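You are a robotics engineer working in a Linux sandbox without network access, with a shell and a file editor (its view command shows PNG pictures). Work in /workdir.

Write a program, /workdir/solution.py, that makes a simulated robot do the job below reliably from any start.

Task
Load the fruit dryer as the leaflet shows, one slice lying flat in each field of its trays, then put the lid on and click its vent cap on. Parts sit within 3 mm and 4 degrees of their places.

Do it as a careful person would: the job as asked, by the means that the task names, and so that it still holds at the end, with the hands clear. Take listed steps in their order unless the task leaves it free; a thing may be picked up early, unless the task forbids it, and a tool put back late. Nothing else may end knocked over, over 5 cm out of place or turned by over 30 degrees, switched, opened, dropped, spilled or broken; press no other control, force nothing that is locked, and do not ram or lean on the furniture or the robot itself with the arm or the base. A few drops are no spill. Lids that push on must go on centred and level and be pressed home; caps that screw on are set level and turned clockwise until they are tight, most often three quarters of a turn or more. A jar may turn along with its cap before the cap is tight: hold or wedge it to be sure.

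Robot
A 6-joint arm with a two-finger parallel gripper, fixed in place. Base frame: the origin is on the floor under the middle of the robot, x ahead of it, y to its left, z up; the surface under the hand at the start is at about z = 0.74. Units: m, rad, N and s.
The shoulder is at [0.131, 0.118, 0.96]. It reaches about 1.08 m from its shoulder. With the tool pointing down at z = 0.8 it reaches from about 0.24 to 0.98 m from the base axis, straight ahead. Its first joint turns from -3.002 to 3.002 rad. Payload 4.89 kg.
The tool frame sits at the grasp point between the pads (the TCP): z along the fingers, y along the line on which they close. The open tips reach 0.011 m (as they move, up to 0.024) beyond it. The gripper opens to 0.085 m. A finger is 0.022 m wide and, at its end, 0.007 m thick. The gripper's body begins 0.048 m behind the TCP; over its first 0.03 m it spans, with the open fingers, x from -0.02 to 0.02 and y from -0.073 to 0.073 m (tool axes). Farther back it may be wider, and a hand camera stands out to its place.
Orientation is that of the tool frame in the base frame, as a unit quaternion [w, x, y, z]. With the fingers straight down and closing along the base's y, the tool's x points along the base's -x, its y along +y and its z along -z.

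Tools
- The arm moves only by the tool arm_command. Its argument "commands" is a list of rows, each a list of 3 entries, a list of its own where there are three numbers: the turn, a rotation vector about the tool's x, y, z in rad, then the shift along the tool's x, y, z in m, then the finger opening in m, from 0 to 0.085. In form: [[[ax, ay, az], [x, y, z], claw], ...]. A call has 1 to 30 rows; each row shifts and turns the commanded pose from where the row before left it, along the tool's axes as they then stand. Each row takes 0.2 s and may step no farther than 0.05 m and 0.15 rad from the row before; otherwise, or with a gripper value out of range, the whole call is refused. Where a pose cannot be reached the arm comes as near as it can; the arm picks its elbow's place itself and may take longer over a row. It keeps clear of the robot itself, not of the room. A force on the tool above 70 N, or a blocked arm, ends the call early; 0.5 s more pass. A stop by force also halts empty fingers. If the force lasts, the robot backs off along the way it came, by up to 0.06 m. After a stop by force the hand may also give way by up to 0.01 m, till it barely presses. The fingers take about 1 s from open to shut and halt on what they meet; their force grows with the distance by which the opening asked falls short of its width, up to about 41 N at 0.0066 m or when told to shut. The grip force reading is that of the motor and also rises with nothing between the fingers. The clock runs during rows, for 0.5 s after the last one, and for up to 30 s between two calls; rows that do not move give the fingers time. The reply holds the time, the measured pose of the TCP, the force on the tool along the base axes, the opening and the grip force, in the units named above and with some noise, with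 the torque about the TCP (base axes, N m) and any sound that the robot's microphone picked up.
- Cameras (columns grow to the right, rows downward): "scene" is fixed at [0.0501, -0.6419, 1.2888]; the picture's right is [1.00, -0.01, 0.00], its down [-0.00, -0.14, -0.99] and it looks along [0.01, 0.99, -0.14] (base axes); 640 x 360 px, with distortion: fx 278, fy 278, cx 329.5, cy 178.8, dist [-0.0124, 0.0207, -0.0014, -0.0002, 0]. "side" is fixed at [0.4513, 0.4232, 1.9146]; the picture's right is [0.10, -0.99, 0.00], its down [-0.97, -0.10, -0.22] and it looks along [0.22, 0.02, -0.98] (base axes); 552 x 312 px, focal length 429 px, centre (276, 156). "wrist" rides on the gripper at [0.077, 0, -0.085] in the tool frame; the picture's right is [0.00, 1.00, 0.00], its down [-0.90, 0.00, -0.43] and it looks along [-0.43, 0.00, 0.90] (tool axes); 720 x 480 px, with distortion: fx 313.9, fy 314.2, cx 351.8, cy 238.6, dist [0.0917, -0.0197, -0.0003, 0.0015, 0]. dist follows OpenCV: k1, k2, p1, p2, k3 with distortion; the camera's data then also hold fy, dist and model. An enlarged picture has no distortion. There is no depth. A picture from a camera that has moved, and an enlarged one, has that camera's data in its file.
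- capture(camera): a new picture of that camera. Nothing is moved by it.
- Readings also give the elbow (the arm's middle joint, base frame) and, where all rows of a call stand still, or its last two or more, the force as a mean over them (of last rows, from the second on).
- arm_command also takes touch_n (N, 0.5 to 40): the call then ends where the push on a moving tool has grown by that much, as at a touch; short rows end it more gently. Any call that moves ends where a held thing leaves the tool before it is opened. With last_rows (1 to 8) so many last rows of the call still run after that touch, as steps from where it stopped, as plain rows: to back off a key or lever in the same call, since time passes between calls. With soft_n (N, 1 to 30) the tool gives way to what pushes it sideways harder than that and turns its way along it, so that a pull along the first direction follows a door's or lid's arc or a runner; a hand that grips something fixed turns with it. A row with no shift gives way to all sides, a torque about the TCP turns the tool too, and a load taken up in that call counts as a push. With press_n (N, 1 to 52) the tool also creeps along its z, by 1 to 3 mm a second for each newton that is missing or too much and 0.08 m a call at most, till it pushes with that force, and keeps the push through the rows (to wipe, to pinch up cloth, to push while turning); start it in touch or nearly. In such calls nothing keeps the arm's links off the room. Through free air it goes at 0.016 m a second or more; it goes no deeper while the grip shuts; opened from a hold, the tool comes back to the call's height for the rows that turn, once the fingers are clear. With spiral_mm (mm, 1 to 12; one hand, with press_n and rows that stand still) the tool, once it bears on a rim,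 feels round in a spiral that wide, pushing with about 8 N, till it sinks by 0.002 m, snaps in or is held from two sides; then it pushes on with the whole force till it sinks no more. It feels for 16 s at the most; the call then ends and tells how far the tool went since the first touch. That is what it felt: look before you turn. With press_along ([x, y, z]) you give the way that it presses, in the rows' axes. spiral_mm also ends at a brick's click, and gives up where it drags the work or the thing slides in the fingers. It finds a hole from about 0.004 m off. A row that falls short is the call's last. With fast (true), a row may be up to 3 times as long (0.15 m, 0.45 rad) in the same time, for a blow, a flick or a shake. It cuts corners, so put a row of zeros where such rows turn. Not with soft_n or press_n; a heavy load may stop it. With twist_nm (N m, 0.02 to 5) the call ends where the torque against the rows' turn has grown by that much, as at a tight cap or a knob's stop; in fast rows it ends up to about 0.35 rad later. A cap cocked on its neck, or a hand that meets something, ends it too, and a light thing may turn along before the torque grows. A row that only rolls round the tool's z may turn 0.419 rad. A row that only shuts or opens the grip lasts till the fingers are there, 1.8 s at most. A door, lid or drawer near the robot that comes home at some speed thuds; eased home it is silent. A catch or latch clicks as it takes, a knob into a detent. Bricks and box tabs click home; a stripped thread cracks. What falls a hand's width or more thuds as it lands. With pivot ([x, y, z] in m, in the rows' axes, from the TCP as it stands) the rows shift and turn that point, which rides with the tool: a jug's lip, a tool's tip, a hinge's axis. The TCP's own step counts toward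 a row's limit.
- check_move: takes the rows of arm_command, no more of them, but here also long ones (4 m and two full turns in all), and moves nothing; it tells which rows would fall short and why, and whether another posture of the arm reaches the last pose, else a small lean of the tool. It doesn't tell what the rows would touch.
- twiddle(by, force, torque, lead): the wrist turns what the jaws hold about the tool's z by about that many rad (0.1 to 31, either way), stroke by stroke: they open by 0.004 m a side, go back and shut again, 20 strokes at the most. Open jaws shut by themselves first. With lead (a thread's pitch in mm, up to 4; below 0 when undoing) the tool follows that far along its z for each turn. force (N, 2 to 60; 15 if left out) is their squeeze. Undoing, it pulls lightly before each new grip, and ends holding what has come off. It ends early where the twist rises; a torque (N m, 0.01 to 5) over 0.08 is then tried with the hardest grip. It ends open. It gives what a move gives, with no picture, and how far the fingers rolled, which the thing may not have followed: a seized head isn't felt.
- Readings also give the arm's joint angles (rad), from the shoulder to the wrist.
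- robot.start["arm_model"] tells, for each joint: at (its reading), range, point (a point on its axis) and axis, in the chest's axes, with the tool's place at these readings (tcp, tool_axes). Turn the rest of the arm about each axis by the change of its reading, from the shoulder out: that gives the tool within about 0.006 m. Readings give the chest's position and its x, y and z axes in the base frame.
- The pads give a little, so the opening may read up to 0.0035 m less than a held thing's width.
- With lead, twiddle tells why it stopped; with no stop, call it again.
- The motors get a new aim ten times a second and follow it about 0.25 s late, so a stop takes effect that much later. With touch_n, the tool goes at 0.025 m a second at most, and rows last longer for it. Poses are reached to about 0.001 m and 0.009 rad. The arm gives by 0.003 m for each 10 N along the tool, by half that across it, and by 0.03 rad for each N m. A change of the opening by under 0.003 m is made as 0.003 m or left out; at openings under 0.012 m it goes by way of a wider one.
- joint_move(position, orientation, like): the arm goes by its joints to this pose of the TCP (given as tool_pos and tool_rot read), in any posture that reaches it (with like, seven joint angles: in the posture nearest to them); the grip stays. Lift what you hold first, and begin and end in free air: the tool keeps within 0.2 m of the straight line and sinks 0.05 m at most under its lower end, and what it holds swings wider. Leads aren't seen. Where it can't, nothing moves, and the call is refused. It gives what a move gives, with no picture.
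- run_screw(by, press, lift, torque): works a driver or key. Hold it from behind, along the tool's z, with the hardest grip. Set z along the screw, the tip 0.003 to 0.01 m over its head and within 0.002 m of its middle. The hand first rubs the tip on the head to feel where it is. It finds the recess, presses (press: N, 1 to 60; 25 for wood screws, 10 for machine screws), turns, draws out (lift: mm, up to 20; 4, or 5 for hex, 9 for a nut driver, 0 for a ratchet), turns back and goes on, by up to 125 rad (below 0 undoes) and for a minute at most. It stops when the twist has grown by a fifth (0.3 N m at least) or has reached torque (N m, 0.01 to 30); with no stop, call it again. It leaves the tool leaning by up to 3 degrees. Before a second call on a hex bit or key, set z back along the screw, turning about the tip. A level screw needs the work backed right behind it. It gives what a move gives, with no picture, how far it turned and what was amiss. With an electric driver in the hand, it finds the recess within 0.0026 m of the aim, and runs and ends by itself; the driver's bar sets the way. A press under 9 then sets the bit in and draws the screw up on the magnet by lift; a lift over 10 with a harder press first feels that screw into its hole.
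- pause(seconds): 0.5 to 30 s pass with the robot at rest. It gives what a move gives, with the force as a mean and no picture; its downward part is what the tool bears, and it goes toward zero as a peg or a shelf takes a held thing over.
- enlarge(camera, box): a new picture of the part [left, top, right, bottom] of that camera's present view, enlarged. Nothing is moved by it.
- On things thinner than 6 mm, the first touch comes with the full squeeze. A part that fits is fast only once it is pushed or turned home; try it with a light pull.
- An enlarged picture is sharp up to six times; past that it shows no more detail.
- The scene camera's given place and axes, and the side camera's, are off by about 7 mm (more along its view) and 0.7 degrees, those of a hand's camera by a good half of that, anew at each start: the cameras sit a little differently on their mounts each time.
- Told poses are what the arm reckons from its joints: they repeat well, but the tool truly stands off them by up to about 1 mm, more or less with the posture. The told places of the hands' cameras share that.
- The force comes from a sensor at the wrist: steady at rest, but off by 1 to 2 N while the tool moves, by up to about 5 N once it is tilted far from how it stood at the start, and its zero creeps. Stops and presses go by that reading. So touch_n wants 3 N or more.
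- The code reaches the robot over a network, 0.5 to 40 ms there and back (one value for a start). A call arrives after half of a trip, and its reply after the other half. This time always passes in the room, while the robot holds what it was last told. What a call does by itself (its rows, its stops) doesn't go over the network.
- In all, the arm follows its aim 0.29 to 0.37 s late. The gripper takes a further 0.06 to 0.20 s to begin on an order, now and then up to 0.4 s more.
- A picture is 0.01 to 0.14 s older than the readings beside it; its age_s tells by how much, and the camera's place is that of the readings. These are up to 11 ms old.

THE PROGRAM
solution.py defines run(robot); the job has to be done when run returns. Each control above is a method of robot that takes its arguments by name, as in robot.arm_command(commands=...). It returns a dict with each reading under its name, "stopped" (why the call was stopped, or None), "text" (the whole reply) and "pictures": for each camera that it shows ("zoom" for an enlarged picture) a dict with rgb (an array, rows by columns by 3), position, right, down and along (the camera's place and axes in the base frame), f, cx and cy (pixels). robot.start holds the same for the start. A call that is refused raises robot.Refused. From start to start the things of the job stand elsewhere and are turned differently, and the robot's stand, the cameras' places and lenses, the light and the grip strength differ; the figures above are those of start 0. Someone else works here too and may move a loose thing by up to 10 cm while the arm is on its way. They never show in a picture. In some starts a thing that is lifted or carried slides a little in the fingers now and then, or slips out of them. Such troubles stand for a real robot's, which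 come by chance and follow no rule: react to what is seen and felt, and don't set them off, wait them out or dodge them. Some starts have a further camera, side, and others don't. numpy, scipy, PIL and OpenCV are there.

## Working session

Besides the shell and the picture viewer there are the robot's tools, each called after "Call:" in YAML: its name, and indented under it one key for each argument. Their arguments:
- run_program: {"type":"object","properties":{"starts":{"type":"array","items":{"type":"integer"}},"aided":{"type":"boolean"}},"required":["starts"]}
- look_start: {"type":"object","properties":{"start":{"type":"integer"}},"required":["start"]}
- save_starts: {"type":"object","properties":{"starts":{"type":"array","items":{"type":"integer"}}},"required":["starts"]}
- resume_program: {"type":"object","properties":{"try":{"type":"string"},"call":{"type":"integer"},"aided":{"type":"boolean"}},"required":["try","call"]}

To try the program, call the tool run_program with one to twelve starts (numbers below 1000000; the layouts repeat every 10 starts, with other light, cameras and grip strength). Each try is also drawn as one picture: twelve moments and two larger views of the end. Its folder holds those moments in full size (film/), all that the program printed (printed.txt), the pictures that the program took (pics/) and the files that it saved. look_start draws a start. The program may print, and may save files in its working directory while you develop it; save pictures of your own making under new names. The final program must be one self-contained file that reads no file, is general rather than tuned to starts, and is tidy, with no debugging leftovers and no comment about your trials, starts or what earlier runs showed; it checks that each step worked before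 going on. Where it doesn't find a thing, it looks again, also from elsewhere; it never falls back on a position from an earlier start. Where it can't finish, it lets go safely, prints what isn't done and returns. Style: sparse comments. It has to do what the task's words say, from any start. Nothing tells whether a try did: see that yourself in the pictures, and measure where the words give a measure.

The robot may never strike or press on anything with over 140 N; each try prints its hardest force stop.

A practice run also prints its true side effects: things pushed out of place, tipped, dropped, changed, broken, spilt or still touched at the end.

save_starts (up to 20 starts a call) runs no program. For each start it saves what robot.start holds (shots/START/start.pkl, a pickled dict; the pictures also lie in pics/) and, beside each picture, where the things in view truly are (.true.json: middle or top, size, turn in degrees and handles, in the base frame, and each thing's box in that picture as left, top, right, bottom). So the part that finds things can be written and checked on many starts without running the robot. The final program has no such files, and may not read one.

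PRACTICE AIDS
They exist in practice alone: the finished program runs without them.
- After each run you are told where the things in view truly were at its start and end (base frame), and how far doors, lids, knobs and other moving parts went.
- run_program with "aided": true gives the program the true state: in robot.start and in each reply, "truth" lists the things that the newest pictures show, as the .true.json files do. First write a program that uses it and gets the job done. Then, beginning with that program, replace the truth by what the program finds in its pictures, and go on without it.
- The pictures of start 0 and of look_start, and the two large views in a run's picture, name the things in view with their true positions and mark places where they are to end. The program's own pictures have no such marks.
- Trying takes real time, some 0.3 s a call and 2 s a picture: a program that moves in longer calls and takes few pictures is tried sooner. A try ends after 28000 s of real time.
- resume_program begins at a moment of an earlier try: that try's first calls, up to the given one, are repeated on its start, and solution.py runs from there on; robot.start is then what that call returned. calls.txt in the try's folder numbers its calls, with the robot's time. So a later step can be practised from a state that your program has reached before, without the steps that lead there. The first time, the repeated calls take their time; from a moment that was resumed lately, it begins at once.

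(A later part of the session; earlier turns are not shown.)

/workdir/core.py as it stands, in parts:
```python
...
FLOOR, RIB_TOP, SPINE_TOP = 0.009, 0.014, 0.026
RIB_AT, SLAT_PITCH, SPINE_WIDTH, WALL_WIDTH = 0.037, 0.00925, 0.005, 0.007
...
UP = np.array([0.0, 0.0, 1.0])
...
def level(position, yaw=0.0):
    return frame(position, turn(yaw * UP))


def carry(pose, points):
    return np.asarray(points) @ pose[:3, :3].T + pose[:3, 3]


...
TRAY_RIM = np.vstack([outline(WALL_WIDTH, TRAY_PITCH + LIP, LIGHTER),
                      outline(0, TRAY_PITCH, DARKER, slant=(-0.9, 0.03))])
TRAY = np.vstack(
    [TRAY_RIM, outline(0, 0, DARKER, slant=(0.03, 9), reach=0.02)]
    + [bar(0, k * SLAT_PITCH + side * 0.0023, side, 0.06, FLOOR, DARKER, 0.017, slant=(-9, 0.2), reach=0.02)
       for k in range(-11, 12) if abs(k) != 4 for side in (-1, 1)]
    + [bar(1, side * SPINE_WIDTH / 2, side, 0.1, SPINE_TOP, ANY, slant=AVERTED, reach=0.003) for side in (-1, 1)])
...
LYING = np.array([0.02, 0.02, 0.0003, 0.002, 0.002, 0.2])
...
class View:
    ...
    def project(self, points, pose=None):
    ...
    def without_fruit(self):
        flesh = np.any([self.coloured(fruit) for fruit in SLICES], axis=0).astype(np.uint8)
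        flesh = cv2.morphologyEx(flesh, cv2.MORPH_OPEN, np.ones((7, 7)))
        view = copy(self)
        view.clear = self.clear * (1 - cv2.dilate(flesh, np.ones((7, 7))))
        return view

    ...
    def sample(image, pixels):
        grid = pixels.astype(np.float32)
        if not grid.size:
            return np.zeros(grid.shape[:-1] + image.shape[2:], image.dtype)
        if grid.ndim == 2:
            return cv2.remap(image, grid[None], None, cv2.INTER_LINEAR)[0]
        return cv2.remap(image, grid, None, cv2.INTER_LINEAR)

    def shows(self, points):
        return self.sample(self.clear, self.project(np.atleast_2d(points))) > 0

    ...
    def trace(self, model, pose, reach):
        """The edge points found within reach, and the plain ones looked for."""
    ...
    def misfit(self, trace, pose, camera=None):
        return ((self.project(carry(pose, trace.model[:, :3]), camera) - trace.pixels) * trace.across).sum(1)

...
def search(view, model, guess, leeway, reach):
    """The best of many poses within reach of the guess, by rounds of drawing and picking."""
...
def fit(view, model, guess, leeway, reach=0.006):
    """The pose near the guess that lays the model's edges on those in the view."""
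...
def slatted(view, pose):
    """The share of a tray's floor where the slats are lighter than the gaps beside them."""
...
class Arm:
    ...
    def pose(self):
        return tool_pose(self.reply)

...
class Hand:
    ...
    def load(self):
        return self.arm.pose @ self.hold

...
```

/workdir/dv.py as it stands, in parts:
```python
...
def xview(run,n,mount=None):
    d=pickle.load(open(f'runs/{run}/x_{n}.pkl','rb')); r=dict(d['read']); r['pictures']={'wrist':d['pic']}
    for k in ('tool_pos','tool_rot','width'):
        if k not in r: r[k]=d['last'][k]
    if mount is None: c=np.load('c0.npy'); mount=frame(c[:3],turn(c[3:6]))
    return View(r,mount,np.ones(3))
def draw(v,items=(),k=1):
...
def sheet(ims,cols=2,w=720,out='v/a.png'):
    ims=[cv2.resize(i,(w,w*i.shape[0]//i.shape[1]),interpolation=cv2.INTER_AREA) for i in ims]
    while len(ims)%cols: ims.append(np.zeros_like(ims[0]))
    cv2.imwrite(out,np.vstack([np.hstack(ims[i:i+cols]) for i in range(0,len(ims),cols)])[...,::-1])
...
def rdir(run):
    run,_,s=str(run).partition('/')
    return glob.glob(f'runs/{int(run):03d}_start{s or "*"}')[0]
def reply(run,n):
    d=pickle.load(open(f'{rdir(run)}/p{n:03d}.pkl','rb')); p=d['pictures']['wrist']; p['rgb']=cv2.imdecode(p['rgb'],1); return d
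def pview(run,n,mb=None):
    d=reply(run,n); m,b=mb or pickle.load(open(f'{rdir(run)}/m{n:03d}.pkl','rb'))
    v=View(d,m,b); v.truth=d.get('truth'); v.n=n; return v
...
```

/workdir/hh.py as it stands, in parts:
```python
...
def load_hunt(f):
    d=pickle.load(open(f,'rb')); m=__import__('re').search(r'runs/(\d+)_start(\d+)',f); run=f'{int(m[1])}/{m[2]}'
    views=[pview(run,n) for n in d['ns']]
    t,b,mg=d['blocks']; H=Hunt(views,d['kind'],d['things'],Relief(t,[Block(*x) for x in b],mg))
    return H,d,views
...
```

```bash
cd /workdir && cat > bt.py <<'E'
"""true base place per picture, and the calls with side force"""
from dv import *
import re
run=sys.argv[1]; last=None
for f in sorted(glob.glob(rdir(run)+'/p[0-9]*.pkl')):
    d=pickle.load(open(f,'rb')); c=[x['centre'] for x in d.get('truth') or [] if x['name']==sys.argv[2]]
    if c and (last is None or np.abs(np.array(c[0])-last).max()>0.0015): print(f[-8:],c[0]); last=np.array(c[0])
E
python bt.py 19/5 'fruit dryer base'; python bt.py 19/6 'fruit dryer base'
cat > sg.py <<'E'
import sys,re
from dv import rdir
L=open(rdir(sys.argv[1])+'/log.txt').read().split('\n'); a=[i for i,l in enumerate(L) if l.endswith(f'PIC {sys.argv[2]}')][0]; b=[i for i,l in enumerate(L) if l.endswith(f'PIC {sys.argv[3]}')][0]
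for l in L[a:b+2]:
    m=re.search(r'sup (\S+)',l)
    if m and float(m[1])<0.45 or re.search('> (follow|note_laid|check_hold|close_on|release|view_stack)|< (check_hold|view_stack|carry_to)',l): continue
    print(re.sub(r'; the commanded pose.*','',l.strip()).replace(', ',' ').replace('the force on the tool changed by as much as was asked','TOUCH').replace('pineapple','P').replace('stopped in ','')[:140])
E
python sg.py 19/5 36 42
```

```text
p001.pkl [0.769, 0.424, 0.771]
p096.pkl [0.77, 0.436, 0.771]
p097.pkl [0.772, 0.445, 0.771]
p001.pkl [0.775, 0.456, 0.771]
p045.pkl [0.776, 0.464, 0.771]
p046.pkl [0.777, 0.471, 0.771]
#94 PIC 36
fit V36 1134 [0.7731 0.4244 0.7977 y-88.9 t0.0] -> [0.7721 0.4239 0.7978 y-89.0 t0.0] sup 0.69 sp 0.53
fit V36 1134 [0.7723 0.4146 0.7978 y-89.0 t0.0] -> [0.7729 0.4166 0.7977 y-89.2 t0.1] sup 0.72 sp 0.50
< follow_stack = True
HUNT P [33 34 35 36] [0.5403 0.1538 0.7516 y152.9 t1.9] True marks [[0.84 0.83 0.83 0.94] [0.9 0.88 0.89 1.0]] truth (0.0006 (0.5410 0.1540 
< find_stray = [0.5403 0.1538 0.7516 y152.9 t1.9]
> lies_free  P [0.5403 0.1538 0.7516 y152.9 t1.9]
< lies_free = True
#95 t189.7 n9 [0.8017 0.419 0.9806] F [-0.8 -0.1 0.0] w 0.0852 0.0
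#96 PIC 37
< follow_stack = True
> fill  V37
fit V37 156 [0.8102 0.5002 0.8067 y0.0 t0.0] -> [0.8105 0.5001 0.8068 y0.0 t0.0] sup 1.00 sp 0.19
> nudge  P [0.8105 0.5001 0.8068 y0.0 t0.0] [0.8106 0.4900 0.8067 y-88.8 t0.0]
#97 t192.4 n9 [0.8108 0.5001 0.8705] F [-0.7 0.7 -0.6] w 0.0276 0.0
#98 t196.1 n17 [0.8106 0.4997 0.8404] F [0.0 1.0 0.4] w 0.0276 0.1 row 16: TOUCH
< lower  [0.8105 0.5001 0.8397 y-133.8 t180.0] 0.0060 = 0.0007
#99 t199.2 n12 [0.8102 0.4898 0.8404] F [0.2 2.1 4.4] w 0.0279 0.7
#100 t200.8 n5 [0.8108 0.4901 0.8802] F [-0.5 1.1 -0.4] w 0.0276 0.0
< fill = False
#101 t203.2 n9 [0.8013 0.4178 0.9807] F [0.1 0.5 -0.5] w 0.0852 0.1
#102 PIC 38
fit V38 1134 [0.7722 0.4242 0.7977 y-88.3 t0.0] -> [0.7724 0.4239 0.7976 y-88.8 t0.1] sup 0.76 sp 0.09
< follow_stack = True
> fill  V38
fit V38 156 [0.8094 0.4909 0.8067 y0.0 t0.0] -> [0.8094 0.4913 0.8068 y-0.0 t0.0] sup 1.00 sp 0.19
> nudge  P [0.8094 0.4913 0.8068 y-0.0 t0.0] [0.8099 0.4987 0.8067 y-88.8 t0.0]
#103 t206.8 n9 [0.8086 0.4907 0.8703] F [-0.9 0.7 -0.4] w 0.0276 0.0
#104 t210.3 n17 [0.809 0.4911 0.8407] F [-0.2 0.2 0.4] w 0.0276 0.1 row 15: TOUCH
< lower  [0.8088 0.4906 0.8401 y-133.8 t177.7] 0.0060 = 0.0006
#105 t212.7 n9 [0.8093 0.4985 0.8407] F [-1.2 -0.5 2.1] w 0.0276 0.4
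#106 t214.4 n5 [0.809 0.4984 0.8802] F [-0.3 0.6 -0.6] w 0.0276 0.1
< fill = False
#107 t216.8 n9 [0.801 0.4259 0.9809] F [-0.6 0.6 -1.2] w 0.0852 0.1
#108 PIC 39
fit V39 1134 [0.7724 0.4239 0.7977 y-88.8 t0.0] -> [0.7729 0.4243 0.7972 y-88.8 t0.1] sup 0.75 sp 0.09
< follow_stack = True
> fill  V39
fit V39 156 [0.8099 0.4993 0.8067 y0.0 t0.0] -> [0.8100 0.4990 0.8068 y-0.0 t0.0] sup 1.00 sp 0.19
> lay  P (-0.0740 -0.0390)
> take  P [0.5403 0.1538 0.7516 y152.9 t0.0] ((0.8745 0.0000) (0.6245 0.0000) (1.1245 0.0000))
#109 t220.5 n13 [0.5396 0.154 0.8235] F [-0.5 0.5 0.5] w 0.0705 0.0
#110 PIC 40
fit V40 156 [0.5403 0.1538 0.7516 y152.9 t0.0] -> [0.5411 0.1536 0.7521 y152.9 t0.6] sup 1.00 sp 0.26
#111 t226.1 n26 [0.5408 0.154 0.7679] F [-0.3 1.0 1.5] w 0.0705 0.1 row 25: TOUCH
< lower  [0.5411 0.1536 0.7742 y-129.9 t180.0] 0.0110 = -0.0063
#112 t227.2 n2 [0.541 0.1543 0.775] F [0.1 0.7 -0.5] w 0.0705 0.3
#113 t228.4 n1 [0.541 0.1543 0.7751] F [-0.5 0.9 -0.2] w 0.0564 1.9
#114 PIC 41
fit V41 156 [0.5406 0.1538 0.7525 y50.1 t0.0] -> [0.5403 0.1540 0.7522 y50.1 t1.4] sup 1.00 sp 0.16
fit V41 156 [0.5406 0.1538 0.7525 y50.1 t0.0] -> [0.5402 0.1538 0.7526 y50.1 t1.1] sup 0.97 sp 0.16
< take = [0.5410 0.1535 0.7525 y50.1 t0.0]
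> carry_to  [0.7324 0.4974 0.8067 y46.2 t0.0]
DROP P 12 25
#115 t232.3 n16 [0.6332 0.319 0.8499] F [-0.4 1.2 -1.2] w 0.0724 0.1
#116 t233.6 n1 [0.6332 0.319 0.8499] F [-0.3 1.0 -1.4] w 0.0553 0.0
#117 PIC 42
! check_hold Mishap('the P does not lie in the fingers as it should')
```

```bash
cd /workdir; python sg.py 19/5 94 100 | head -60
```

```text
#279 PIC 94
fit V94 1134 [0.7728 0.4238 0.7977 y-88.9 t0.0] -> [0.7728 0.4239 0.7978 y-88.9 t0.1] sup 1.00 sp 0.24
fit V94 1134 [0.7722 0.4516 0.7978 y-88.9 t0.1] -> [0.7720 0.4497 0.7978 y-89.1 t0.1] sup 1.00 sp 1.08
< follow_stack = True
HUNT P [91 92 93 94] [0.5402 0.1532 0.7511 y61.6 t1.8] True marks [[0.85 0.83 0.84 0.93] [0.9 0.88 0.89 0.9]] truth (0.0011 (0.5410 0.1530 0
< find_stray = [0.5402 0.1532 0.7511 y61.6 t1.8]
> lies_free  P [0.5402 0.1532 0.7511 y61.6 t1.8]
< lies_free = True
#280 t584.8 n9 [0.8012 0.4463 0.9804] F [-0.5 -0.9 0.7] w 0.0848 0.1
#281 PIC 95
< follow_stack = True
> fill  V95
fit V95 156 [0.8092 0.4985 0.8067 y0.0 t0.0] -> [0.8103 0.4989 0.8069 y-0.0 t0.0] sup 1.00 sp 0.17
> nudge  P [0.8103 0.4989 0.8069 y-0.0 t0.0] [0.8097 0.5263 0.8067 y-88.8 t0.0]
#282 t587.7 n10 [0.8103 0.4974 0.871] F [-0.7 -0.5 0.1] w 0.0276 0.1
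#283 t591.2 n17 [0.8099 0.4974 0.8415] F [-0.5 0.8 0.7] w 0.0276 0.2 row 15: TOUCH
< lower  [0.8090 0.4976 0.8406 y-133.8 t175.4] 0.0060 = 0.0009
#284 t597.7 n29 [0.8092 0.52 0.841] F [-4.1 -13.5 5.1] w 0.0283 0.1
#285 t599.3 n5 [0.809 0.525 0.8787] F [-0.1 0.1 -0.1] w 0.0276 0.0
< fill = False
#286 t602.0 n10 [0.8007 0.4488 0.9795] F [-0.2 1.1 -0.4] w 0.0852 0.1
#287 PIC 96
< follow_stack = True
> fill  V96
fit V96 156 [0.8112 0.5215 0.8067 y0.0 t0.0] -> [0.8110 0.5215 0.8067 y-0.0 t0.0] sup 1.00 sp 0.18
> nudge  P [0.8110 0.5215 0.8067 y-0.0 t0.0] [0.8119 0.5292 0.8067 y-88.9 t0.0]
#288 t604.9 n10 [0.8092 0.521 0.8698] F [0.3 -0.5 0.5] w 0.0283 0.1
#289 t608.4 n17 [0.8099 0.5205 0.8414] F [-0.4 -0.2 0.6] w 0.0283 0.0 row 15: TOUCH
< lower  [0.8097 0.5202 0.8404 y-133.9 t175.4] 0.0060 = 0.0010
#290 t610.8 n9 [0.8107 0.5252 0.8414] F [-4.9 -10.2 2.4] w 0.0279 0.1
#291 t612.5 n5 [0.811 0.5258 0.8781] F [-0.5 -6.4 -3.9] w 0.0283 0.0
< fill = False
#292 t615.1 n10 [0.8027 0.4532 0.9817] F [-0.6 0.2 -1.1] w 0.0852 0.0
#293 PIC 97
< follow_stack = True
> fill  V97
fit V97 156 [0.8090 0.5291 0.8067 y0.0 t0.0] -> [0.8099 0.5288 0.8067 y-0.0 t0.0] sup 1.00 sp 0.18
> nudge  P [0.8099 0.5288 0.8067 y-0.0 t0.0] [0.8139 0.5287 0.8067 y-89.2 t0.0]
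#294 t618.1 n10 [0.8078 0.5286 0.8709] F [-1.2 -0.6 0.9] w 0.0283 0.2
#295 t621.8 n17 [0.8077 0.5279 0.8415] F [0.2 0.3 0.9] w 0.0283 0.0 row 16: TOUCH
< lower  [0.8080 0.5268 0.8408 y-134.2 t173.1] 0.0060 = 0.0007
#296 t623.5 n5 [0.812 0.5282 0.8413] F [-0.4 0.3 2.3] w 0.0283 0.2
#297 t625.1 n5 [0.8121 0.5279 0.8805] F [-0.3 0.0 -1.2] w 0.0283 0.0
< fill = False
#298 t627.8 n10 [0.8051 0.4508 0.9804] F [-1.2 -0.4 -1.2] w 0.0852 0.0
#299 PIC 98
< follow_stack = True
> fill  V98
fit V98 156 [0.8129 0.5293 0.8067 y0.0 t0.0] -> [0.8140 0.5291 0.8068 y-0.0 t0.0] sup 1.00 sp 0.18
> lay  P (-0.0740 -0.0390)
> take  P [0.5402 0.1532 0.7511 y61.6 t0.0] ((0.6703 0.0000) (0.4203 0.0000) (0.9203 0.0000))
#300 t631.6 n14 [0.5405 0.1532 0.8214] F [-0.6 0.2 0.0] w 0.0705 0.3
#301 PIC 99
fit V99 156 [0.5402 0.1532 0.7511 y61.6 t0.0] -> [0.5409 0.1533 0.7516 y61.6 t0.6] sup 1.00 sp 0.27
#302 t636.8 n26 [0.5419 0.1534 0.7681] F [-1.5 0.0 -0.2] w 0.0705 0.4 row 23: TOUCH
< lower  [0.5409 0.1533 0.7738 y-141.6 t180.0] 0.0110 = -0.0057
#303 t637.9 n2 [0.5402 0.1529 0.7749] F [-0.2 -0.6 -0.9] w 0.0705 0.1
#304 t639.1 n1 [0.5402 0.1529 0.7749] F [-0.4 -0.6 -0.7] w 0.0568 2.6
#305 PIC 100
fit V100 156 [0.5404 0.1530 0.7527 y38.4 t0.0] -> [0.5401 0.1534 0.7524 y38.4 t1.5] sup 1.00 sp 0.17
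```

```bash
cd /workdir && python sg.py 19/6 43 47 | head -50; python sg.py 19/13 21 24 | tail -16
```

```text
#114 PIC 43
fit V43 1134 [0.7791 0.4567 0.7976 y-88.4 t0.0] -> [0.7789 0.4565 0.7975 y-88.5 t0.0] sup 1.00 sp 0.28
fit V43 1134 [0.7782 0.4842 0.7975 y-88.5 t0.0] -> [0.7782 0.4844 0.7975 y-88.5 t0.1] sup 1.00 sp 0.57
< follow_stack = True
HUNT P [40 41 42 43] [0.5668 0.1755 0.7511 y-1.8 t0.8] True marks [[0.84 0.83 0.83 0.93] [0.9 0.89 0.89 0.81]] truth (0.0014 (0.5660 0.1750 
< find_stray = [0.5668 0.1755 0.7511 y-1.8 t0.8]
> lies_free  P [0.5668 0.1755 0.7511 y-1.8 t0.8]
< lies_free = True
#115 t229.1 n9 [0.7908 0.4836 0.9829] F [-0.4 -1.0 0.3] w 0.0848 0.0
#116 PIC 44
< follow_stack = True
> fill  V44
fit V44 156 [0.8159 0.5336 0.8066 y0.0 t0.0] -> [0.8168 0.5333 0.8066 y-0.0 t0.0] sup 1.00 sp 0.19
> nudge  P [0.8168 0.5333 0.8066 y-0.0 t0.0] [0.8159 0.5596 0.8066 y-88.5 t0.0]
#117 t232.1 n10 [0.8139 0.531 0.8707] F [-0.4 -0.7 1.0] w 0.0281 0.1
#118 t235.5 n17 [0.814 0.5308 0.8423] F [0.5 -0.3 1.2] w 0.0281 0.0 row 14: TOUCH
< lower  [0.8143 0.5307 0.8409 y-133.5 t170.8] 0.0060 = 0.0014
#119 t241.7 n28 [0.8133 0.554 0.8421] F [-1.5 -13.3 2.3] w 0.0287 0.1
#120 t243.3 n5 [0.8092 0.5545 0.8816] F [-1.3 -0.5 0.2] w 0.0281 0.1
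< fill = False
#121 t246.0 n10 [0.7917 0.4835 0.9829] F [-0.1 -0.6 0.0] w 0.0851 0.0
#122 PIC 45
fit V45 1134 [0.7789 0.4846 0.7976 y-88.5 t0.0] -> [0.7802 0.4827 0.7973 y-88.5 t0.1] sup 0.45 sp 0.10
< follow_stack = True
> fill  V45
fit V45 156 [0.8172 0.5477 0.8066 y0.0 t0.0] -> [0.8180 0.5490 0.8065 y-0.0 t0.0] sup 0.85 sp 0.20
> nudge  P [0.8180 0.5490 0.8065 y-0.0 t0.0] [0.8173 0.5576 0.8066 y-88.5 t0.0]
#123 t248.9 n10 [0.816 0.5467 0.8706] F [-0.5 -1.1 1.2] w 0.0284 0.2
#124 t252.3 n17 [0.8159 0.5466 0.8424] F [-0.6 -0.5 1.4] w 0.0284 0.2 row 14: TOUCH
< lower  [0.8155 0.5463 0.8409 y-133.5 t170.8] 0.0060 = 0.0015
#125 t254.9 n10 [0.8151 0.5522 0.8424] F [-2.2 -9.5 3.9] w 0.0281 0.0
#126 t256.6 n5 [0.8152 0.5527 0.8784] F [-1.5 -8.0 -3.3] w 0.0284 0.1
< fill = False
#127 t259.2 n10 [0.7941 0.4824 0.9832] F [0.0 -0.5 0.1] w 0.0851 0.0
#128 PIC 46
< follow_stack = True
> fill  V46
fit V46 156 [0.8167 0.5536 0.8066 y0.0 t0.0] -> [0.8165 0.5548 0.8065 y-0.0 t0.0] sup 0.97 sp 0.20
> nudge  P [0.8165 0.5548 0.8065 y-0.0 t0.0] [0.8189 0.5555 0.8066 y-88.6 t0.0]
#129 t262.1 n10 [0.814 0.5533 0.8713] F [-0.7 -0.7 0.9] w 0.0284 0.0
#130 t265.6 n17 [0.8137 0.5529 0.8423] F [-0.3 -0.5 1.7] w 0.0284 0.3 row 15: TOUCH
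< lower  [0.8140 0.5521 0.8409 y-133.6 t170.8] 0.0060 = 0.0014
#131 t267.1 n4 [0.8156 0.5532 0.8422] F [-1.3 -0.3 3.1] w 0.0284 0.5
#132 t268.7 n5 [0.8165 0.5531 0.881] F [-0.2 -0.9 0.9] w 0.0284 0.1
< fill = False
#133 t271.3 n10 [0.796 0.4791 0.983] F [0.2 -0.6 0.5] w 0.0851 0.0
#134 PIC 47
< holding = True
> put_back
> resting_pose
< resting_pose = [0.5088 0.0917 0.7783 y-135.1 t177.9]
#54 t109.3 n25 [0.5069 0.0927 0.8067] F [-0.5 0.2 0.1] w 0.0572 4.8
#55 t112.5 n13 [0.5072 0.0928 0.7761] F [-0.5 -0.4 0.7] w 0.0572 5.4
< lower  [0.5088 0.0917 0.7783 y-135.1 t177.9] 0.0010 = -0.0022
#56 t113.8 n1 [0.5072 0.0928 0.7761] F [-0.3 -0.4 0.9] w 0.0697 0.1
#57 t115.3 n4 [0.5073 0.0926 0.8108] F [-0.4 -0.7 0.4] w 0.0697 0.1
#58 t116.7 n4 [0.5067 0.093 0.8847] F [-0.6 -0.5 -0.2] w 0.0697 0.1
#59 t118.0 n1 [0.5068 0.093 0.8847] F [-0.3 -0.5 -0.1] w 0.0853 0.0
> recover  P [0.5074 0.0930 0.7534 y44.8 t0.4]
> find_stray  P [0.5074 0.0930 0.7534 y44.8 t0.4]
#60 t120.5 n9 [0.5045 0.0332 1.0138] F [0.2 0.3 0.3] w 0.0853 0.1
#61 PIC 24
#62 t123.4 n11 [0.4486 0.0787 1.0139] F [0.1 -0.6 0.5] w 0.0853 0.0
```

```bash
cd /workdir && cat > t22.py <<'E'
from dv import *
import re
ENDS=TRAY_RIM[np.abs(TRAY_RIM[:,3])>0.7]
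def ends(view,pose):
    tr,sought=view.trace(ENDS,pose,0.002)
    return (np.abs(view.misfit(tr,pose))<2).sum()/max(len(sought),30),len(sought)
YS=np.r_[np.linspace(-0.065,-0.012,12),np.linspace(0.012,0.065,12)]
def ribs(view,pose):
    feet=np.array([(x,y,FLOOR) for x in (-RIB_AT,RIB_AT) for y in YS])
    pts=[carry(pose,feet+s) for s in ((0,0,0.002),(SLAT_PITCH,0,0),(-SLAT_PITCH,0,0))]
    ok=np.all([view.shows(p) for p in pts],0)
    r,a,b=(view.sample(view.lab,view.project(p))[:,0] for p in pts)
    return (ok&(r<0.85*np.maximum(a,b))).sum()/max(ok.sum(),16),ok.sum()
rows=[]
for d in sorted(glob.glob('runs/01[89]_start*')):
    m=re.search(r'runs/(\d+)_start(\d+)',d); run=f'{int(m[1])}/{m[2]}'
    ns=[int(f[-7:-4]) for f in sorted(glob.glob(d+'/m[0-9]*.pkl'))]
    for n in ns[9:100:2]:
        r=reply(run,n); T=[x for x in r['truth'] or [] if x['name']=='drying tray' and x['tilt']<2]
        T=[x for x in T if not any(y is not x and abs(y['centre'][0]-x['centre'][0])+abs(y['centre'][1]-x['centre'][1])<0.05 and y['centre'][2]>x['centre'][2]+0.01 for y in r['truth'] if y['name'] in('drying tray','dryer lid'))]
        if not T: continue
        v=pview(run,n).without_fruit()
        for x in T:
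            g=level(np.array(x['centre'])-0.0165*UP,np.radians(x['yaw']))
            vis=v.shows(carry(g,TRAY[:,:3])).mean()
            if vis<0.2: continue
            f=fit(v,TRAY,g,LYING*(0.1,0.1,5,5,5,0.1),0.003)
            out=[]
            for k in range(-3,4):
                p=f.pose@level((k*SLAT_PITCH,0,0)); ff=f if k==0 else fit(v,TRAY,p,LYING,0.003)
                out.append((ff.support,slatted(v,p),*ends(v,p),*ribs(v,p)))
            rows.append((run,n,vis,np.linalg.norm(g[:3,3]-v.pose[:3,3]),x['centre'][2],np.array(out)))
pickle.dump(rows,open('v/rows.pkl','wb')); print(len(rows))
E
time python t22.py
cat > t23.py <<'E'
from dv import *
R=pickle.load(open('v/rows.pkl','rb'))
A=np.array([r[5] for r in R]); vis=np.array([r[2] for r in R]); dist=np.array([r[3] for r in R])
o=[0,1,2,4,5,6]; q=lambda x:np.percentile(x,[0,2,10,50,90,98,100]).round(2)
for name,m in (('whole',vis>0.6),('part',vis<=0.6)):
    print(name,m.sum())
    for i,f in ((0,'support'),(1,'slatted'),(2,'ends'),(4,'ribs')):
        print(' ',f,'true',q(A[m,3,i]),'best other',q(A[m][:,o,i].max(1)),'margin',q(A[m,3,i]-A[m][:,o,i].max(1)))
    S=A[m][...,2]+A[m][...,4]; print('  sum margin',q(S[:,3]-S[:,o].max(1)))
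E
python t23.py
```

```text
502
whole 279
  support true [0.3  0.44 0.53 0.86 1.   1.   1.  ] best other [0.19 0.29 0.37 0.56 0.9  0.98 1.  ] margin [-0.48 -0.37 -0.11  0.32  0.5   0.61  0.72]
  slatted true [0.   0.05 0.25 0.86 1.   1.   1.  ] best other [0.   0.05 0.37 0.81 0.95 0.98 0.98] margin [-0.21 -0.17 -0.11  0.02  0.1   0.13  0.16]
  ends true [0.   0.22 0.5  0.99 1.   1.   1.  ] best other [0.05 0.1  0.21 0.59 0.98 1.   1.  ] margin [-1.   -0.72 -0.31  0.36  0.73  0.8   0.91]
  ribs true [0.   0.22 0.69 1.   1.   1.   1.  ] best other [0.   0.   0.   0.09 0.85 0.95 1.  ] margin [-0.83 -0.23  0.03  0.69  1.    1.    1.  ]
  sum margin [-0.89 -0.44 -0.18  1.13  1.68  1.78  1.84]
part 223
  support true [0.06 0.4  0.55 0.92 1.   1.   1.  ] best other [0.15 0.46 0.52 0.83 1.   1.   1.  ] margin [-0.58 -0.47 -0.3   0.02  0.4   0.49  0.61]
  slatted true [0.01 0.07 0.17 0.48 0.74 0.87 0.99] best other [0.04 0.13 0.18 0.49 0.7  0.8  0.88] margin [-0.13 -0.11 -0.09  0.    0.07  0.09  0.11]
  ends true [0.   0.   0.   0.87 1.   1.   1.  ] best other [0.   0.   0.09 0.52 0.96 1.   1.  ] margin [-1.   -0.83 -0.56  0.04  0.7   0.92  0.94]
  ribs true [0.   0.   0.25 0.95 1.   1.   1.  ] best other [0.   0.   0.   0.12 0.95 1.   1.  ] margin [-0.56 -0.38 -0.1   0.25  1.    1.    1.  ]
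  sum margin [-0.85 -0.67 -0.42  0.78  1.51  1.6   1.73]
real	1m54.338s
user	1m36.242s
sys	0m2.016s
```

```bash
cd /workdir && cat > t23.py <<'E'
from dv import *
R=pickle.load(open('v/rows.pkl','rb'))
o=[0,1,2,4,5,6]
bad=[r for r in R if (lambda S:S[3]-S[o].max())(r[5][:,2]+r[5][:,4])<0.1 and r[2]>0.6]
print(len(bad))
for r in bad[::3]: print(r[0],r[1],round(r[2],2),round(r[3],2),r[4],'sup',r[5][:,0].round(1),'ends',r[5][:,2].round(1),'ribs',r[5][:,4].round(1))
ims=[]
for r in bad[::len(bad)//4][:4]:
    v=pview(r[0],r[1]); x=[x for x in v.truth if x['name']=='drying tray' and x['centre'][2]==r[4]]
    ims.append(draw(v,[(TRAY,level(np.array(y['centre'])-0.0165*UP,np.radians(y['yaw']))) for y in x])); print(r[0],r[1],x)
sheet(ims)
E
python t23.py
```

```text
50
18/3 36 0.72 0.44 0.814 sup [0.4 0.5 0.5 1.  0.9 0.5 0.5] ends [0.1 0.3 0.5 1.  1.  0.  0. ] ribs [0.6 0.6 0.6 1.  0.9 0.8 0.7]
18/3 70 0.77 0.61 0.756 sup [0.5 0.4 0.4 0.6 0.7 0.4 0.6] ends [0.5 0.  0.1 0.6 0.9 0.1 0.5] ribs [0.9 0.9 0.9 0.9 0.8 0.9 0.8]
18/3 84 0.72 0.41 0.814 sup [0.6 0.8 0.6 1.  1.  0.5 0.5] ends [0.7 0.8 0.6 1.  1.  0.  0. ] ribs [0.  0.  0.  0.2 0.6 0.4 0.5]
18/3 94 0.72 0.43 0.814 sup [0.6 0.5 0.5 1.  0.9 0.5 0.5] ends [0.  0.4 0.5 1.  1.  0.  0. ] ribs [0.  0.  0.  0.2 0.4 0.6 0.4]
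18/8 60 1.0 0.61 0.814 sup [0.4 0.4 0.6 0.6 0.6 0.4 0.4] ends [0.5 0.4 0.3 0.6 0.6 0.3 0.2] ribs [0.1 0.1 0.1 0.2 0.4 0.3 0.2]
19/1 92 0.84 0.4 0.842 sup [0.5 0.4 0.4 0.7 0.9 0.4 0.4] ends [0.5 0.6 0.2 0.6 1.  0.  0.2] ribs [0.8 0.7 0.7 0.9 0.8 0.6 0.6]
19/13 56 0.83 0.6 0.756 sup [0.5 0.4 0.4 0.6 0.7 0.4 0.6] ends [0.5 0.2 0.1 0.8 0.9 0.  0.6] ribs [0.8 0.7 0.8 0.9 0.9 0.7 0.7]
19/13 72 0.82 0.49 0.756 sup [0.4 0.4 0.4 0.8 0.7 0.5 0.4] ends [0.2 0.  0.  0.8 0.9 0.4 0.2] ribs [0.7 0.6 0.8 1.  0.9 0.7 0.7]
19/13 90 0.62 0.57 0.756 sup [0.4 0.4 0.4 0.6 0.6 0.5 0.6] ends [0.7 0.2 0.  0.5 0.6 0.3 0.7] ribs [0.5 0.4 0.3 0.8 0.8 0.3 0.6]
19/2 58 0.83 0.53 0.814 sup [0.4 0.8 0.5 0.5 0.6 0.5 0.5] ends [0.3 0.6 0.6 0.3 0.7 0.5 0. ] ribs [0.4 0.3 0.7 1.  0.8 0.3 0.4]
19/2 92 0.77 0.53 0.756 sup [0.5 0.5 0.5 0.5 0.6 0.5 0.5] ends [0.5 0.1 0.1 0.4 0.7 0.3 0.2] ribs [0.3 0.5 0.4 1.  0.9 0.2 0.2]
19/5 44 0.68 0.66 0.756 sup [0.5 0.4 0.3 0.5 0.9 0.9 0.4] ends [0.5 0.2 0.  0.4 0.9 0.9 0.2] ribs [0.4 0.4 0.7 1.  0.6 0.5 0.5]
19/5 92 0.72 0.77 0.756 sup [0.6 0.6 0.6 0.6 0.6 0.5 0.4] ends [0.4 0.4 0.4 0.5 0.8 0.4 0.3] ribs [0.7 0.6 0.8 0.8 0.8 0.7 0.6]
19/6 44 0.66 0.4 0.756 sup [1.  0.7 0.5 0.6 0.5 0.5 0.5] ends [1.  1.  0.5 0.3 0.7 0.  0.2] ribs [0.2 0.1 0.2 1.  0.3 0.  0. ]
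19/6 84 0.7 0.41 0.756 sup [0.9 1.  0.5 0.5 0.5 0.5 0.5] ends [1.  1.  0.9 0.  0.  0.  0.2] ribs [0.2 0.2 0.3 1.  0.3 0.1 0.1]
19/7 46 0.78 0.79 0.756 sup [0.4 0.4 0.5 0.5 0.5 0.3 0.3] ends [0.2 0.2 0.3 0.8 0.8 0.1 0.1] ribs [0.2 0.6 0.9 0.1 0.  0.2 0.5]
19/7 88 0.72 0.66 0.756 sup [0.3 0.4 0.5 0.7 0.8 0.4 0.8] ends [0.2 0.2 0.3 0.6 1.  0.1 0.8] ribs [0.3 0.4 0.4 0.8 0.6 0.4 0.3]
18/3 36 [{'name': 'drying tray', 'centre': [0.765, 0.44, 0.814], 'size': [0.236, 0.164, 0.033], 'yaw': -90.0, 'tilt': 0, 'foot_top_z': [0.798, 0.831]}]
18/8 60 [{'name': 'drying tray', 'centre': [0.766, 0.429, 0.814], 'size': [0.236, 0.164, 0.033], 'yaw': -89.0, 'tilt': 0, 'foot_top_z': [0.798, 0.831]}]
19/13 90 [{'name': 'drying tray', 'centre': [0.778, 0.713, 0.756], 'size': [0.236, 0.164, 0.033], 'yaw': -84.0, 'tilt': 0, 'foot_top_z': [0.74, 0.773]}]
19/5 92 [{'name': 'drying tray', 'centre': [0.77, 0.707, 0.756], 'size': [0.236, 0.164, 0.033], 'yaw': -92.0, 'tilt': 0, 'foot_top_z': [0.74, 0.773]}]
```

View /workdir/v/a.png

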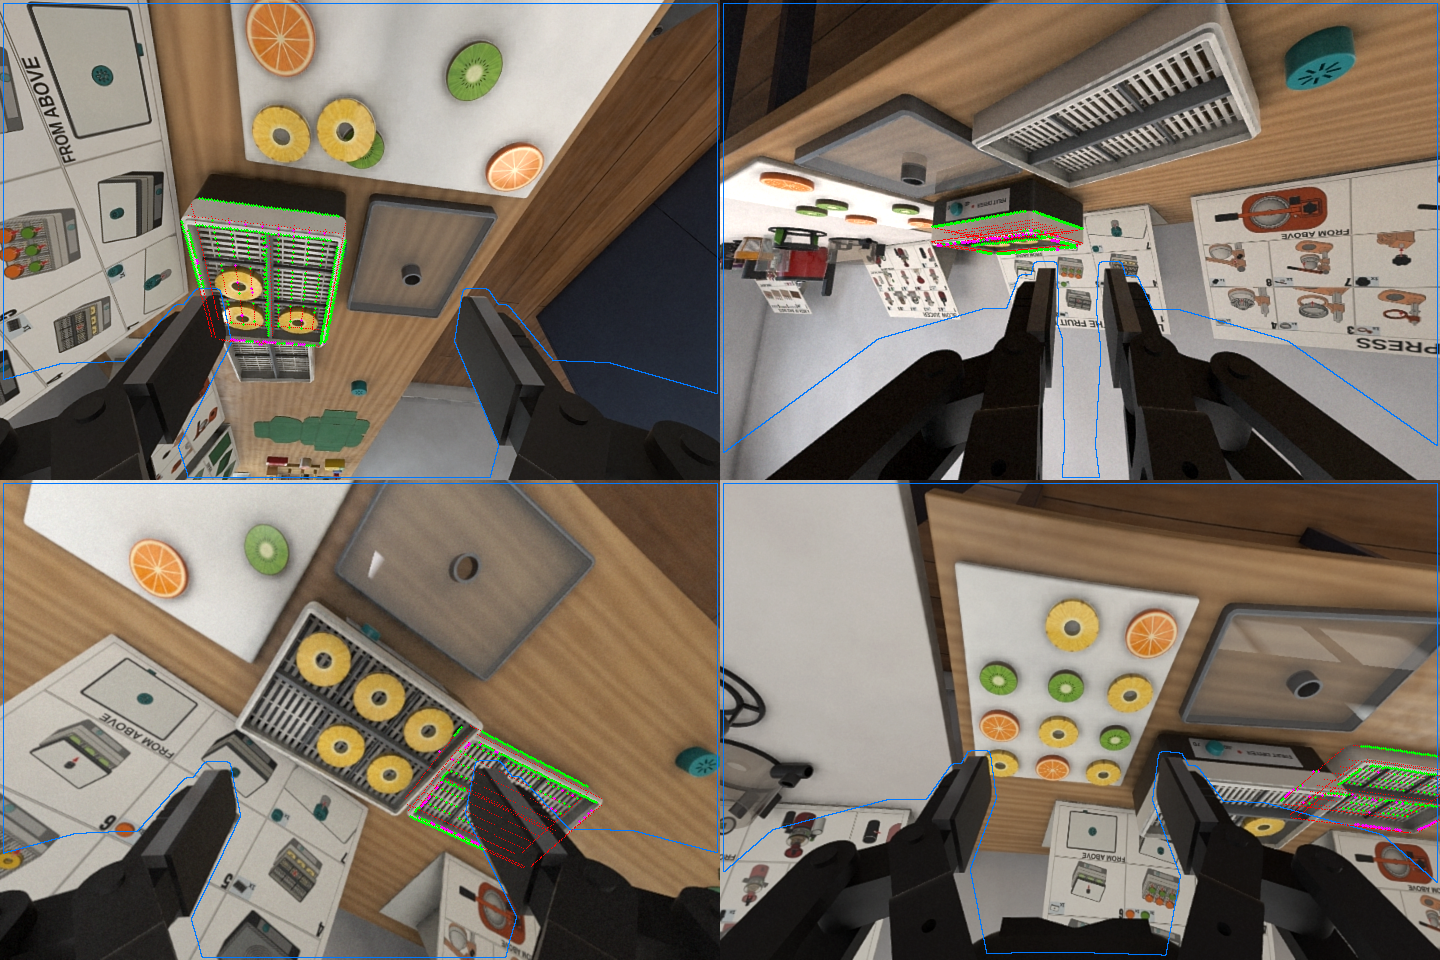

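```bash
cd /workdir && cat > t23.py <<'E'
from dv import *
R=pickle.load(open('v/rows.pkl','rb'))
o=[0,1,2,4,5,6]; q=lambda x:np.percentile(x,[0,3,10,50,90,97,100]).round(2)
def cls(r):
    d=reply(r[0],r[1]); w=d['width']; z=d['tool_pos'][2]; xy=np.hypot(d['tool_pos'][0]-0.77,d['tool_pos'][1]-0.44)
    if w<0.01 and r[3]<0.2: return 'held'
    if 0.02<w<0.035 and r[3]<0.3: return 'hover'
    if 0.04<w<0.06 and r[3]<0.22 and xy<0.12: return 'lay'
    if w>0.08 and r[3]<0.28 and xy<0.06: return 'top'
    if w>0.08 and r[3]<0.42 and xy<0.2: return 'round'
C=np.array([str(cls(r)) for r in R]); A=np.array([r[5] for r in R])
for name in ('held','hover','lay','top','round'):
    m=C==name; print(name,m.sum(),'nends',q(A[m,3,3]),'nribs',q(A[m,3,5]))
    for i,f in ((0,'support'),(1,'slatted'),(2,'ends'),(4,'ribs')):
        print(' ',f,'true',q(A[m,3,i]),'margin',q(A[m,3,i]-A[m][:,o,i].max(1)))
    S=A[m][...,2]+A[m][...,4]; print('  sum margin',q(S[:,3]-S[:,o].max(1)))
E
python t23.py
```

```text
held 21 nends [0. 0. 0. 0. 0. 0. 0.] nribs [24. 24. 24. 24. 24. 24. 24.]
  support true [0.98 0.99 1.   1.   1.   1.   1.  ] margin [0. 0. 0. 0. 0. 0. 0.]
  slatted true [0.54 0.55 0.57 0.65 0.68 0.7  0.7 ] margin [-0.03 -0.01  0.    0.    0.01  0.01  0.01]
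  ends true [0. 0. 0. 0. 0. 0. 0.] margin [-0.42 -0.31 -0.22 -0.02  0.    0.    0.  ]
  ribs true [0.96 0.98 1.   1.   1.   1.   1.  ] margin [0.69 0.85 0.96 1.   1.   1.   1.  ]
  sum margin [0.54 0.67 0.78 0.96 1.   1.   1.  ]
hover 1 nends [19. 19. 19. 19. 19. 19. 19.] nribs [48. 48. 48. 48. 48. 48. 48.]
  support true [1. 1. 1. 1. 1. 1. 1.] margin [0.38 0.38 0.38 0.38 0.38 0.38 0.38]
  slatted true [0.99 0.99 0.99 0.99 0.99 0.99 0.99] margin [0.04 0.04 0.04 0.04 0.04 0.04 0.04]
  ends true [0.63 0.63 0.63 0.63 0.63 0.63 0.63] margin [0.47 0.47 0.47 0.47 0.47 0.47 0.47]
  ribs true [1. 1. 1. 1. 1. 1. 1.] margin [0.98 0.98 0.98 0.98 0.98 0.98 0.98]
  sum margin [1.47 1.47 1.47 1.47 1.47 1.47 1.47]
lay 67 nends [ 32.    34.98  40.6   53.    76.2   95.16 110.  ] nribs [ 2.  4.  9. 28. 39. 44. 45.]
  support true [0.5  0.69 0.82 0.92 0.99 1.   1.  ] margin [-0.21 -0.05  0.03  0.28  0.41  0.45  0.45]
  slatted true [0.07 0.09 0.23 0.53 0.7  0.75 0.78] margin [-0.12 -0.11 -0.11 -0.07 -0.02 -0.01  0.03]
  ends true [0.72 0.82 0.84 1.   1.   1.   1.  ] margin [0.07 0.11 0.22 0.51 0.88 0.93 0.94]
  ribs true [0.06 0.25 0.54 0.97 1.   1.   1.  ] margin [-0.31  0.18  0.49  0.94  1.    1.    1.  ]
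  sum margin [0.59 1.   1.14 1.45 1.6  1.62 1.73]
top 35 nends [ 45.  180.  182.4 187.  188.  188.  188. ] nribs [11.   12.02 13.   35.   48.   48.   48.  ]
  support true [0.68 0.68 0.69 0.78 0.96 0.98 0.99] margin [0.31 0.31 0.32 0.37 0.42 0.48 0.49]
  slatted true [0.08 0.09 0.25 0.67 0.93 0.94 1.  ] margin [-0.18 -0.17 -0.17 -0.13  0.01  0.02  0.03]
  ends true [0.79 0.81 0.83 0.92 1.   1.   1.  ] margin [0.35 0.36 0.44 0.69 0.74 0.75 0.76]
  ribs true [0.69 0.75 0.81 1.   1.   1.   1.  ] margin [0.65 0.67 0.75 0.96 1.   1.   1.  ]
  sum margin [1.27 1.34 1.36 1.55 1.73 1.75 1.75]
round 90 nends [ 39.  45.  45.  80. 188. 188. 188.] nribs [ 0.    4.67  9.   28.   43.1  47.33 48.  ]
  support true [0.46 0.51 0.65 0.93 1.   1.   1.  ] margin [-0.53 -0.45 -0.16  0.28  0.48  0.53  0.6 ]
  slatted true [0.06 0.16 0.22 0.68 0.98 0.99 1.  ] margin [-0.21 -0.17 -0.12  0.02  0.1   0.12  0.16]
  ends true [0.   0.   0.58 1.   1.   1.   1.  ] margin [-1.   -0.99 -0.31  0.27  0.65  0.81  0.91]
  ribs true [0.   0.29 0.56 0.94 1.   1.   1.  ] margin [0.   0.1  0.25 0.69 0.93 1.   1.  ]
  sum margin [-0.47 -0.22  0.1   1.    1.5   1.59  1.74]
```

```bash
cd /workdir && python sg.py 19/13 19 23 | head -40; echo; python sg.py 19/5 100 102 | tail -14;  echo; python sg.py 19/5 47 49 | head -14
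```

```text
#43 PIC 19
fit V19 1134 [0.7655 0.4405 0.7972 y-90.0 t0.0] -> [0.7652 0.4400 0.7969 y-90.2 t0.0] sup 0.72 sp 0.09
< follow_stack = True
> fill  V19
> lay  P (-0.0740 0.0390)
> take  P [0.5089 0.0918 0.7554 y-0.0 t0.0] ((0.7821 0.0400) (0.5321 0.0400) (1.0321 0.0400))
#44 t86.4 n15 [0.5085 0.0907 0.8282] F [-0.1 0.0 0.4] w 0.0705 0.1
#45 PIC 20
fit V20 156 [0.5089 0.0918 0.7554 y-0.0 t0.0] -> [0.5082 0.0908 0.7510 y-0.0 t0.8] sup 1.00 sp 0.24
#46 t92.0 n27 [0.5075 0.0899 0.7682] F [-0.7 -0.4 1.3] w 0.0705 0.1 row 25: TOUCH
< lower  [0.5078 0.0903 0.7736 y-135.2 t177.7] 0.0110 = -0.0054
#47 t93.0 n2 [0.5077 0.09 0.7747] F [0.2 -0.6 0.1] w 0.0705 0.0
#48 t94.3 n1 [0.5078 0.09 0.775] F [0.3 -0.3 0.9] w 0.0572 4.7
#49 PIC 21
fit V21 156 [0.5078 0.0902 0.7523 y44.8 t0.0] -> [0.5078 0.0904 0.7519 y44.8 t1.8] sup 1.00 sp 0.16
fit V21 156 [0.5078 0.0902 0.7523 y44.8 t0.0] -> [0.5077 0.0903 0.7522 y44.8 t1.5] sup 1.00 sp 0.16
< take = [0.5077 0.0903 0.7523 y44.8 t0.0]
> carry_to  [0.8045 0.5138 0.8062 y44.8 t0.0]
#50 t100.9 n29 [0.8058 0.5139 0.866] F [-0.7 -0.7 0.2] w 0.0572 6.0
#51 PIC 22
fit V22 156 [0.8057 0.5140 0.8433 y44.8 t0.4] -> [0.8059 0.5140 0.8431 y44.8 t2.0] sup 0.96 sp 0.15
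fit V22 156 [0.8057 0.5140 0.8433 y44.8 t0.4] -> [0.8059 0.5139 0.8433 y44.8 t1.8] sup 1.00 sp 0.14
fit V22 1134 [0.7652 0.4400 0.7972 y-90.2 t0.0] -> [0.7652 0.4403 0.7970 y-90.2 t0.0] sup 0.89 sp 0.06
< follow_stack = True
> set_down  [0.8044 0.5141 0.8062 y44.8 t0.0]
> lower_onto  [0.8044 0.5141 0.8062 y44.8 t0.0] 0.0010
#52 t103.5 n15 [0.8055 0.5138 0.8396] F [-0.2 -0.2 0.2] w 0.0572 5.7 row 9: TOUCH
< lower  [0.8044 0.5139 0.8288 y-135.1 t177.8] 0.0010 = 0.0108
< lower_onto = 0.0108
! set_down Mishap('the P caught on something')
! lay Mishap('the P caught on something')
! fill Mishap('the P caught on something')
> let_go
> holding
#53 PIC 23
< holding = True

fit V101 156 [0.7358 0.5272 0.8480 y45.7 t0.4] -> [0.7350 0.5270 0.8479 y45.7 t1.2] sup 0.83 sp 0.15
< follow_stack = False
> set_down  [0.7358 0.5277 0.8067 y45.9 t0.0]
> lower_onto  [0.7358 0.5277 0.8067 y45.9 t0.0] 0.0010
#308 t648.0 n15 [0.7365 0.5261 0.8503] F [0.6 -0.3 1.4] w 0.0568 2.6 row 7: TOUCH
< lower  [0.7356 0.5275 0.8290 y-134.0 t179.9] 0.0010 = 0.0213
< lower_onto = 0.0213
! set_down Mishap('the P caught on something')
! lay Mishap('the P caught on something')
! fill Mishap('the P caught on something')
> let_go
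> holding
#309 PIC 102
< holding = True

#129 PIC 47
fit V47 1134 [0.7729 0.4243 0.7977 y-88.8 t0.0] -> [0.7728 0.4239 0.7976 y-88.9 t0.1] sup 1.00 sp 0.16
< follow_stack = True
HUNT P [44 45 46 47] [0.6255 0.3073 0.7563 y-170.8 t9.4] True marks [[0.91 0.85 0.76 0.93] [0.6 0.9 0.79 0.61]] truth (0.0006 (0.6260 0.3060
< find_stray = [0.6255 0.3073 0.7563 y-170.8 t9.4]
> lies_free  P [0.6255 0.3073 0.7563 y-170.8 t9.4]
< lies_free = False
> pick_up  P [0.6255 0.3073 0.7563 y-170.8 t9.4]
#130 t259.9 n23 [0.6264 0.3035 0.8283] F [-0.2 0.2 0.4] w 0.0699 0.2
#131 t260.9 n2 [0.6265 0.3036 0.8181] F [-0.3 0.3 0.6] w 0.0699 0.1
#132 t263.8 n12 [0.6263 0.3038 0.7836] F [0.3 0.5 1.6] w 0.0705 0.1 row 12: TOUCH
< lower  [0.6262 0.3038 0.7780 y-29.6 t170.6] = 0.0056
! pick_up Mishap('the fingers met something above the P')
! recover Mishap('the fingers met something above the P')
```

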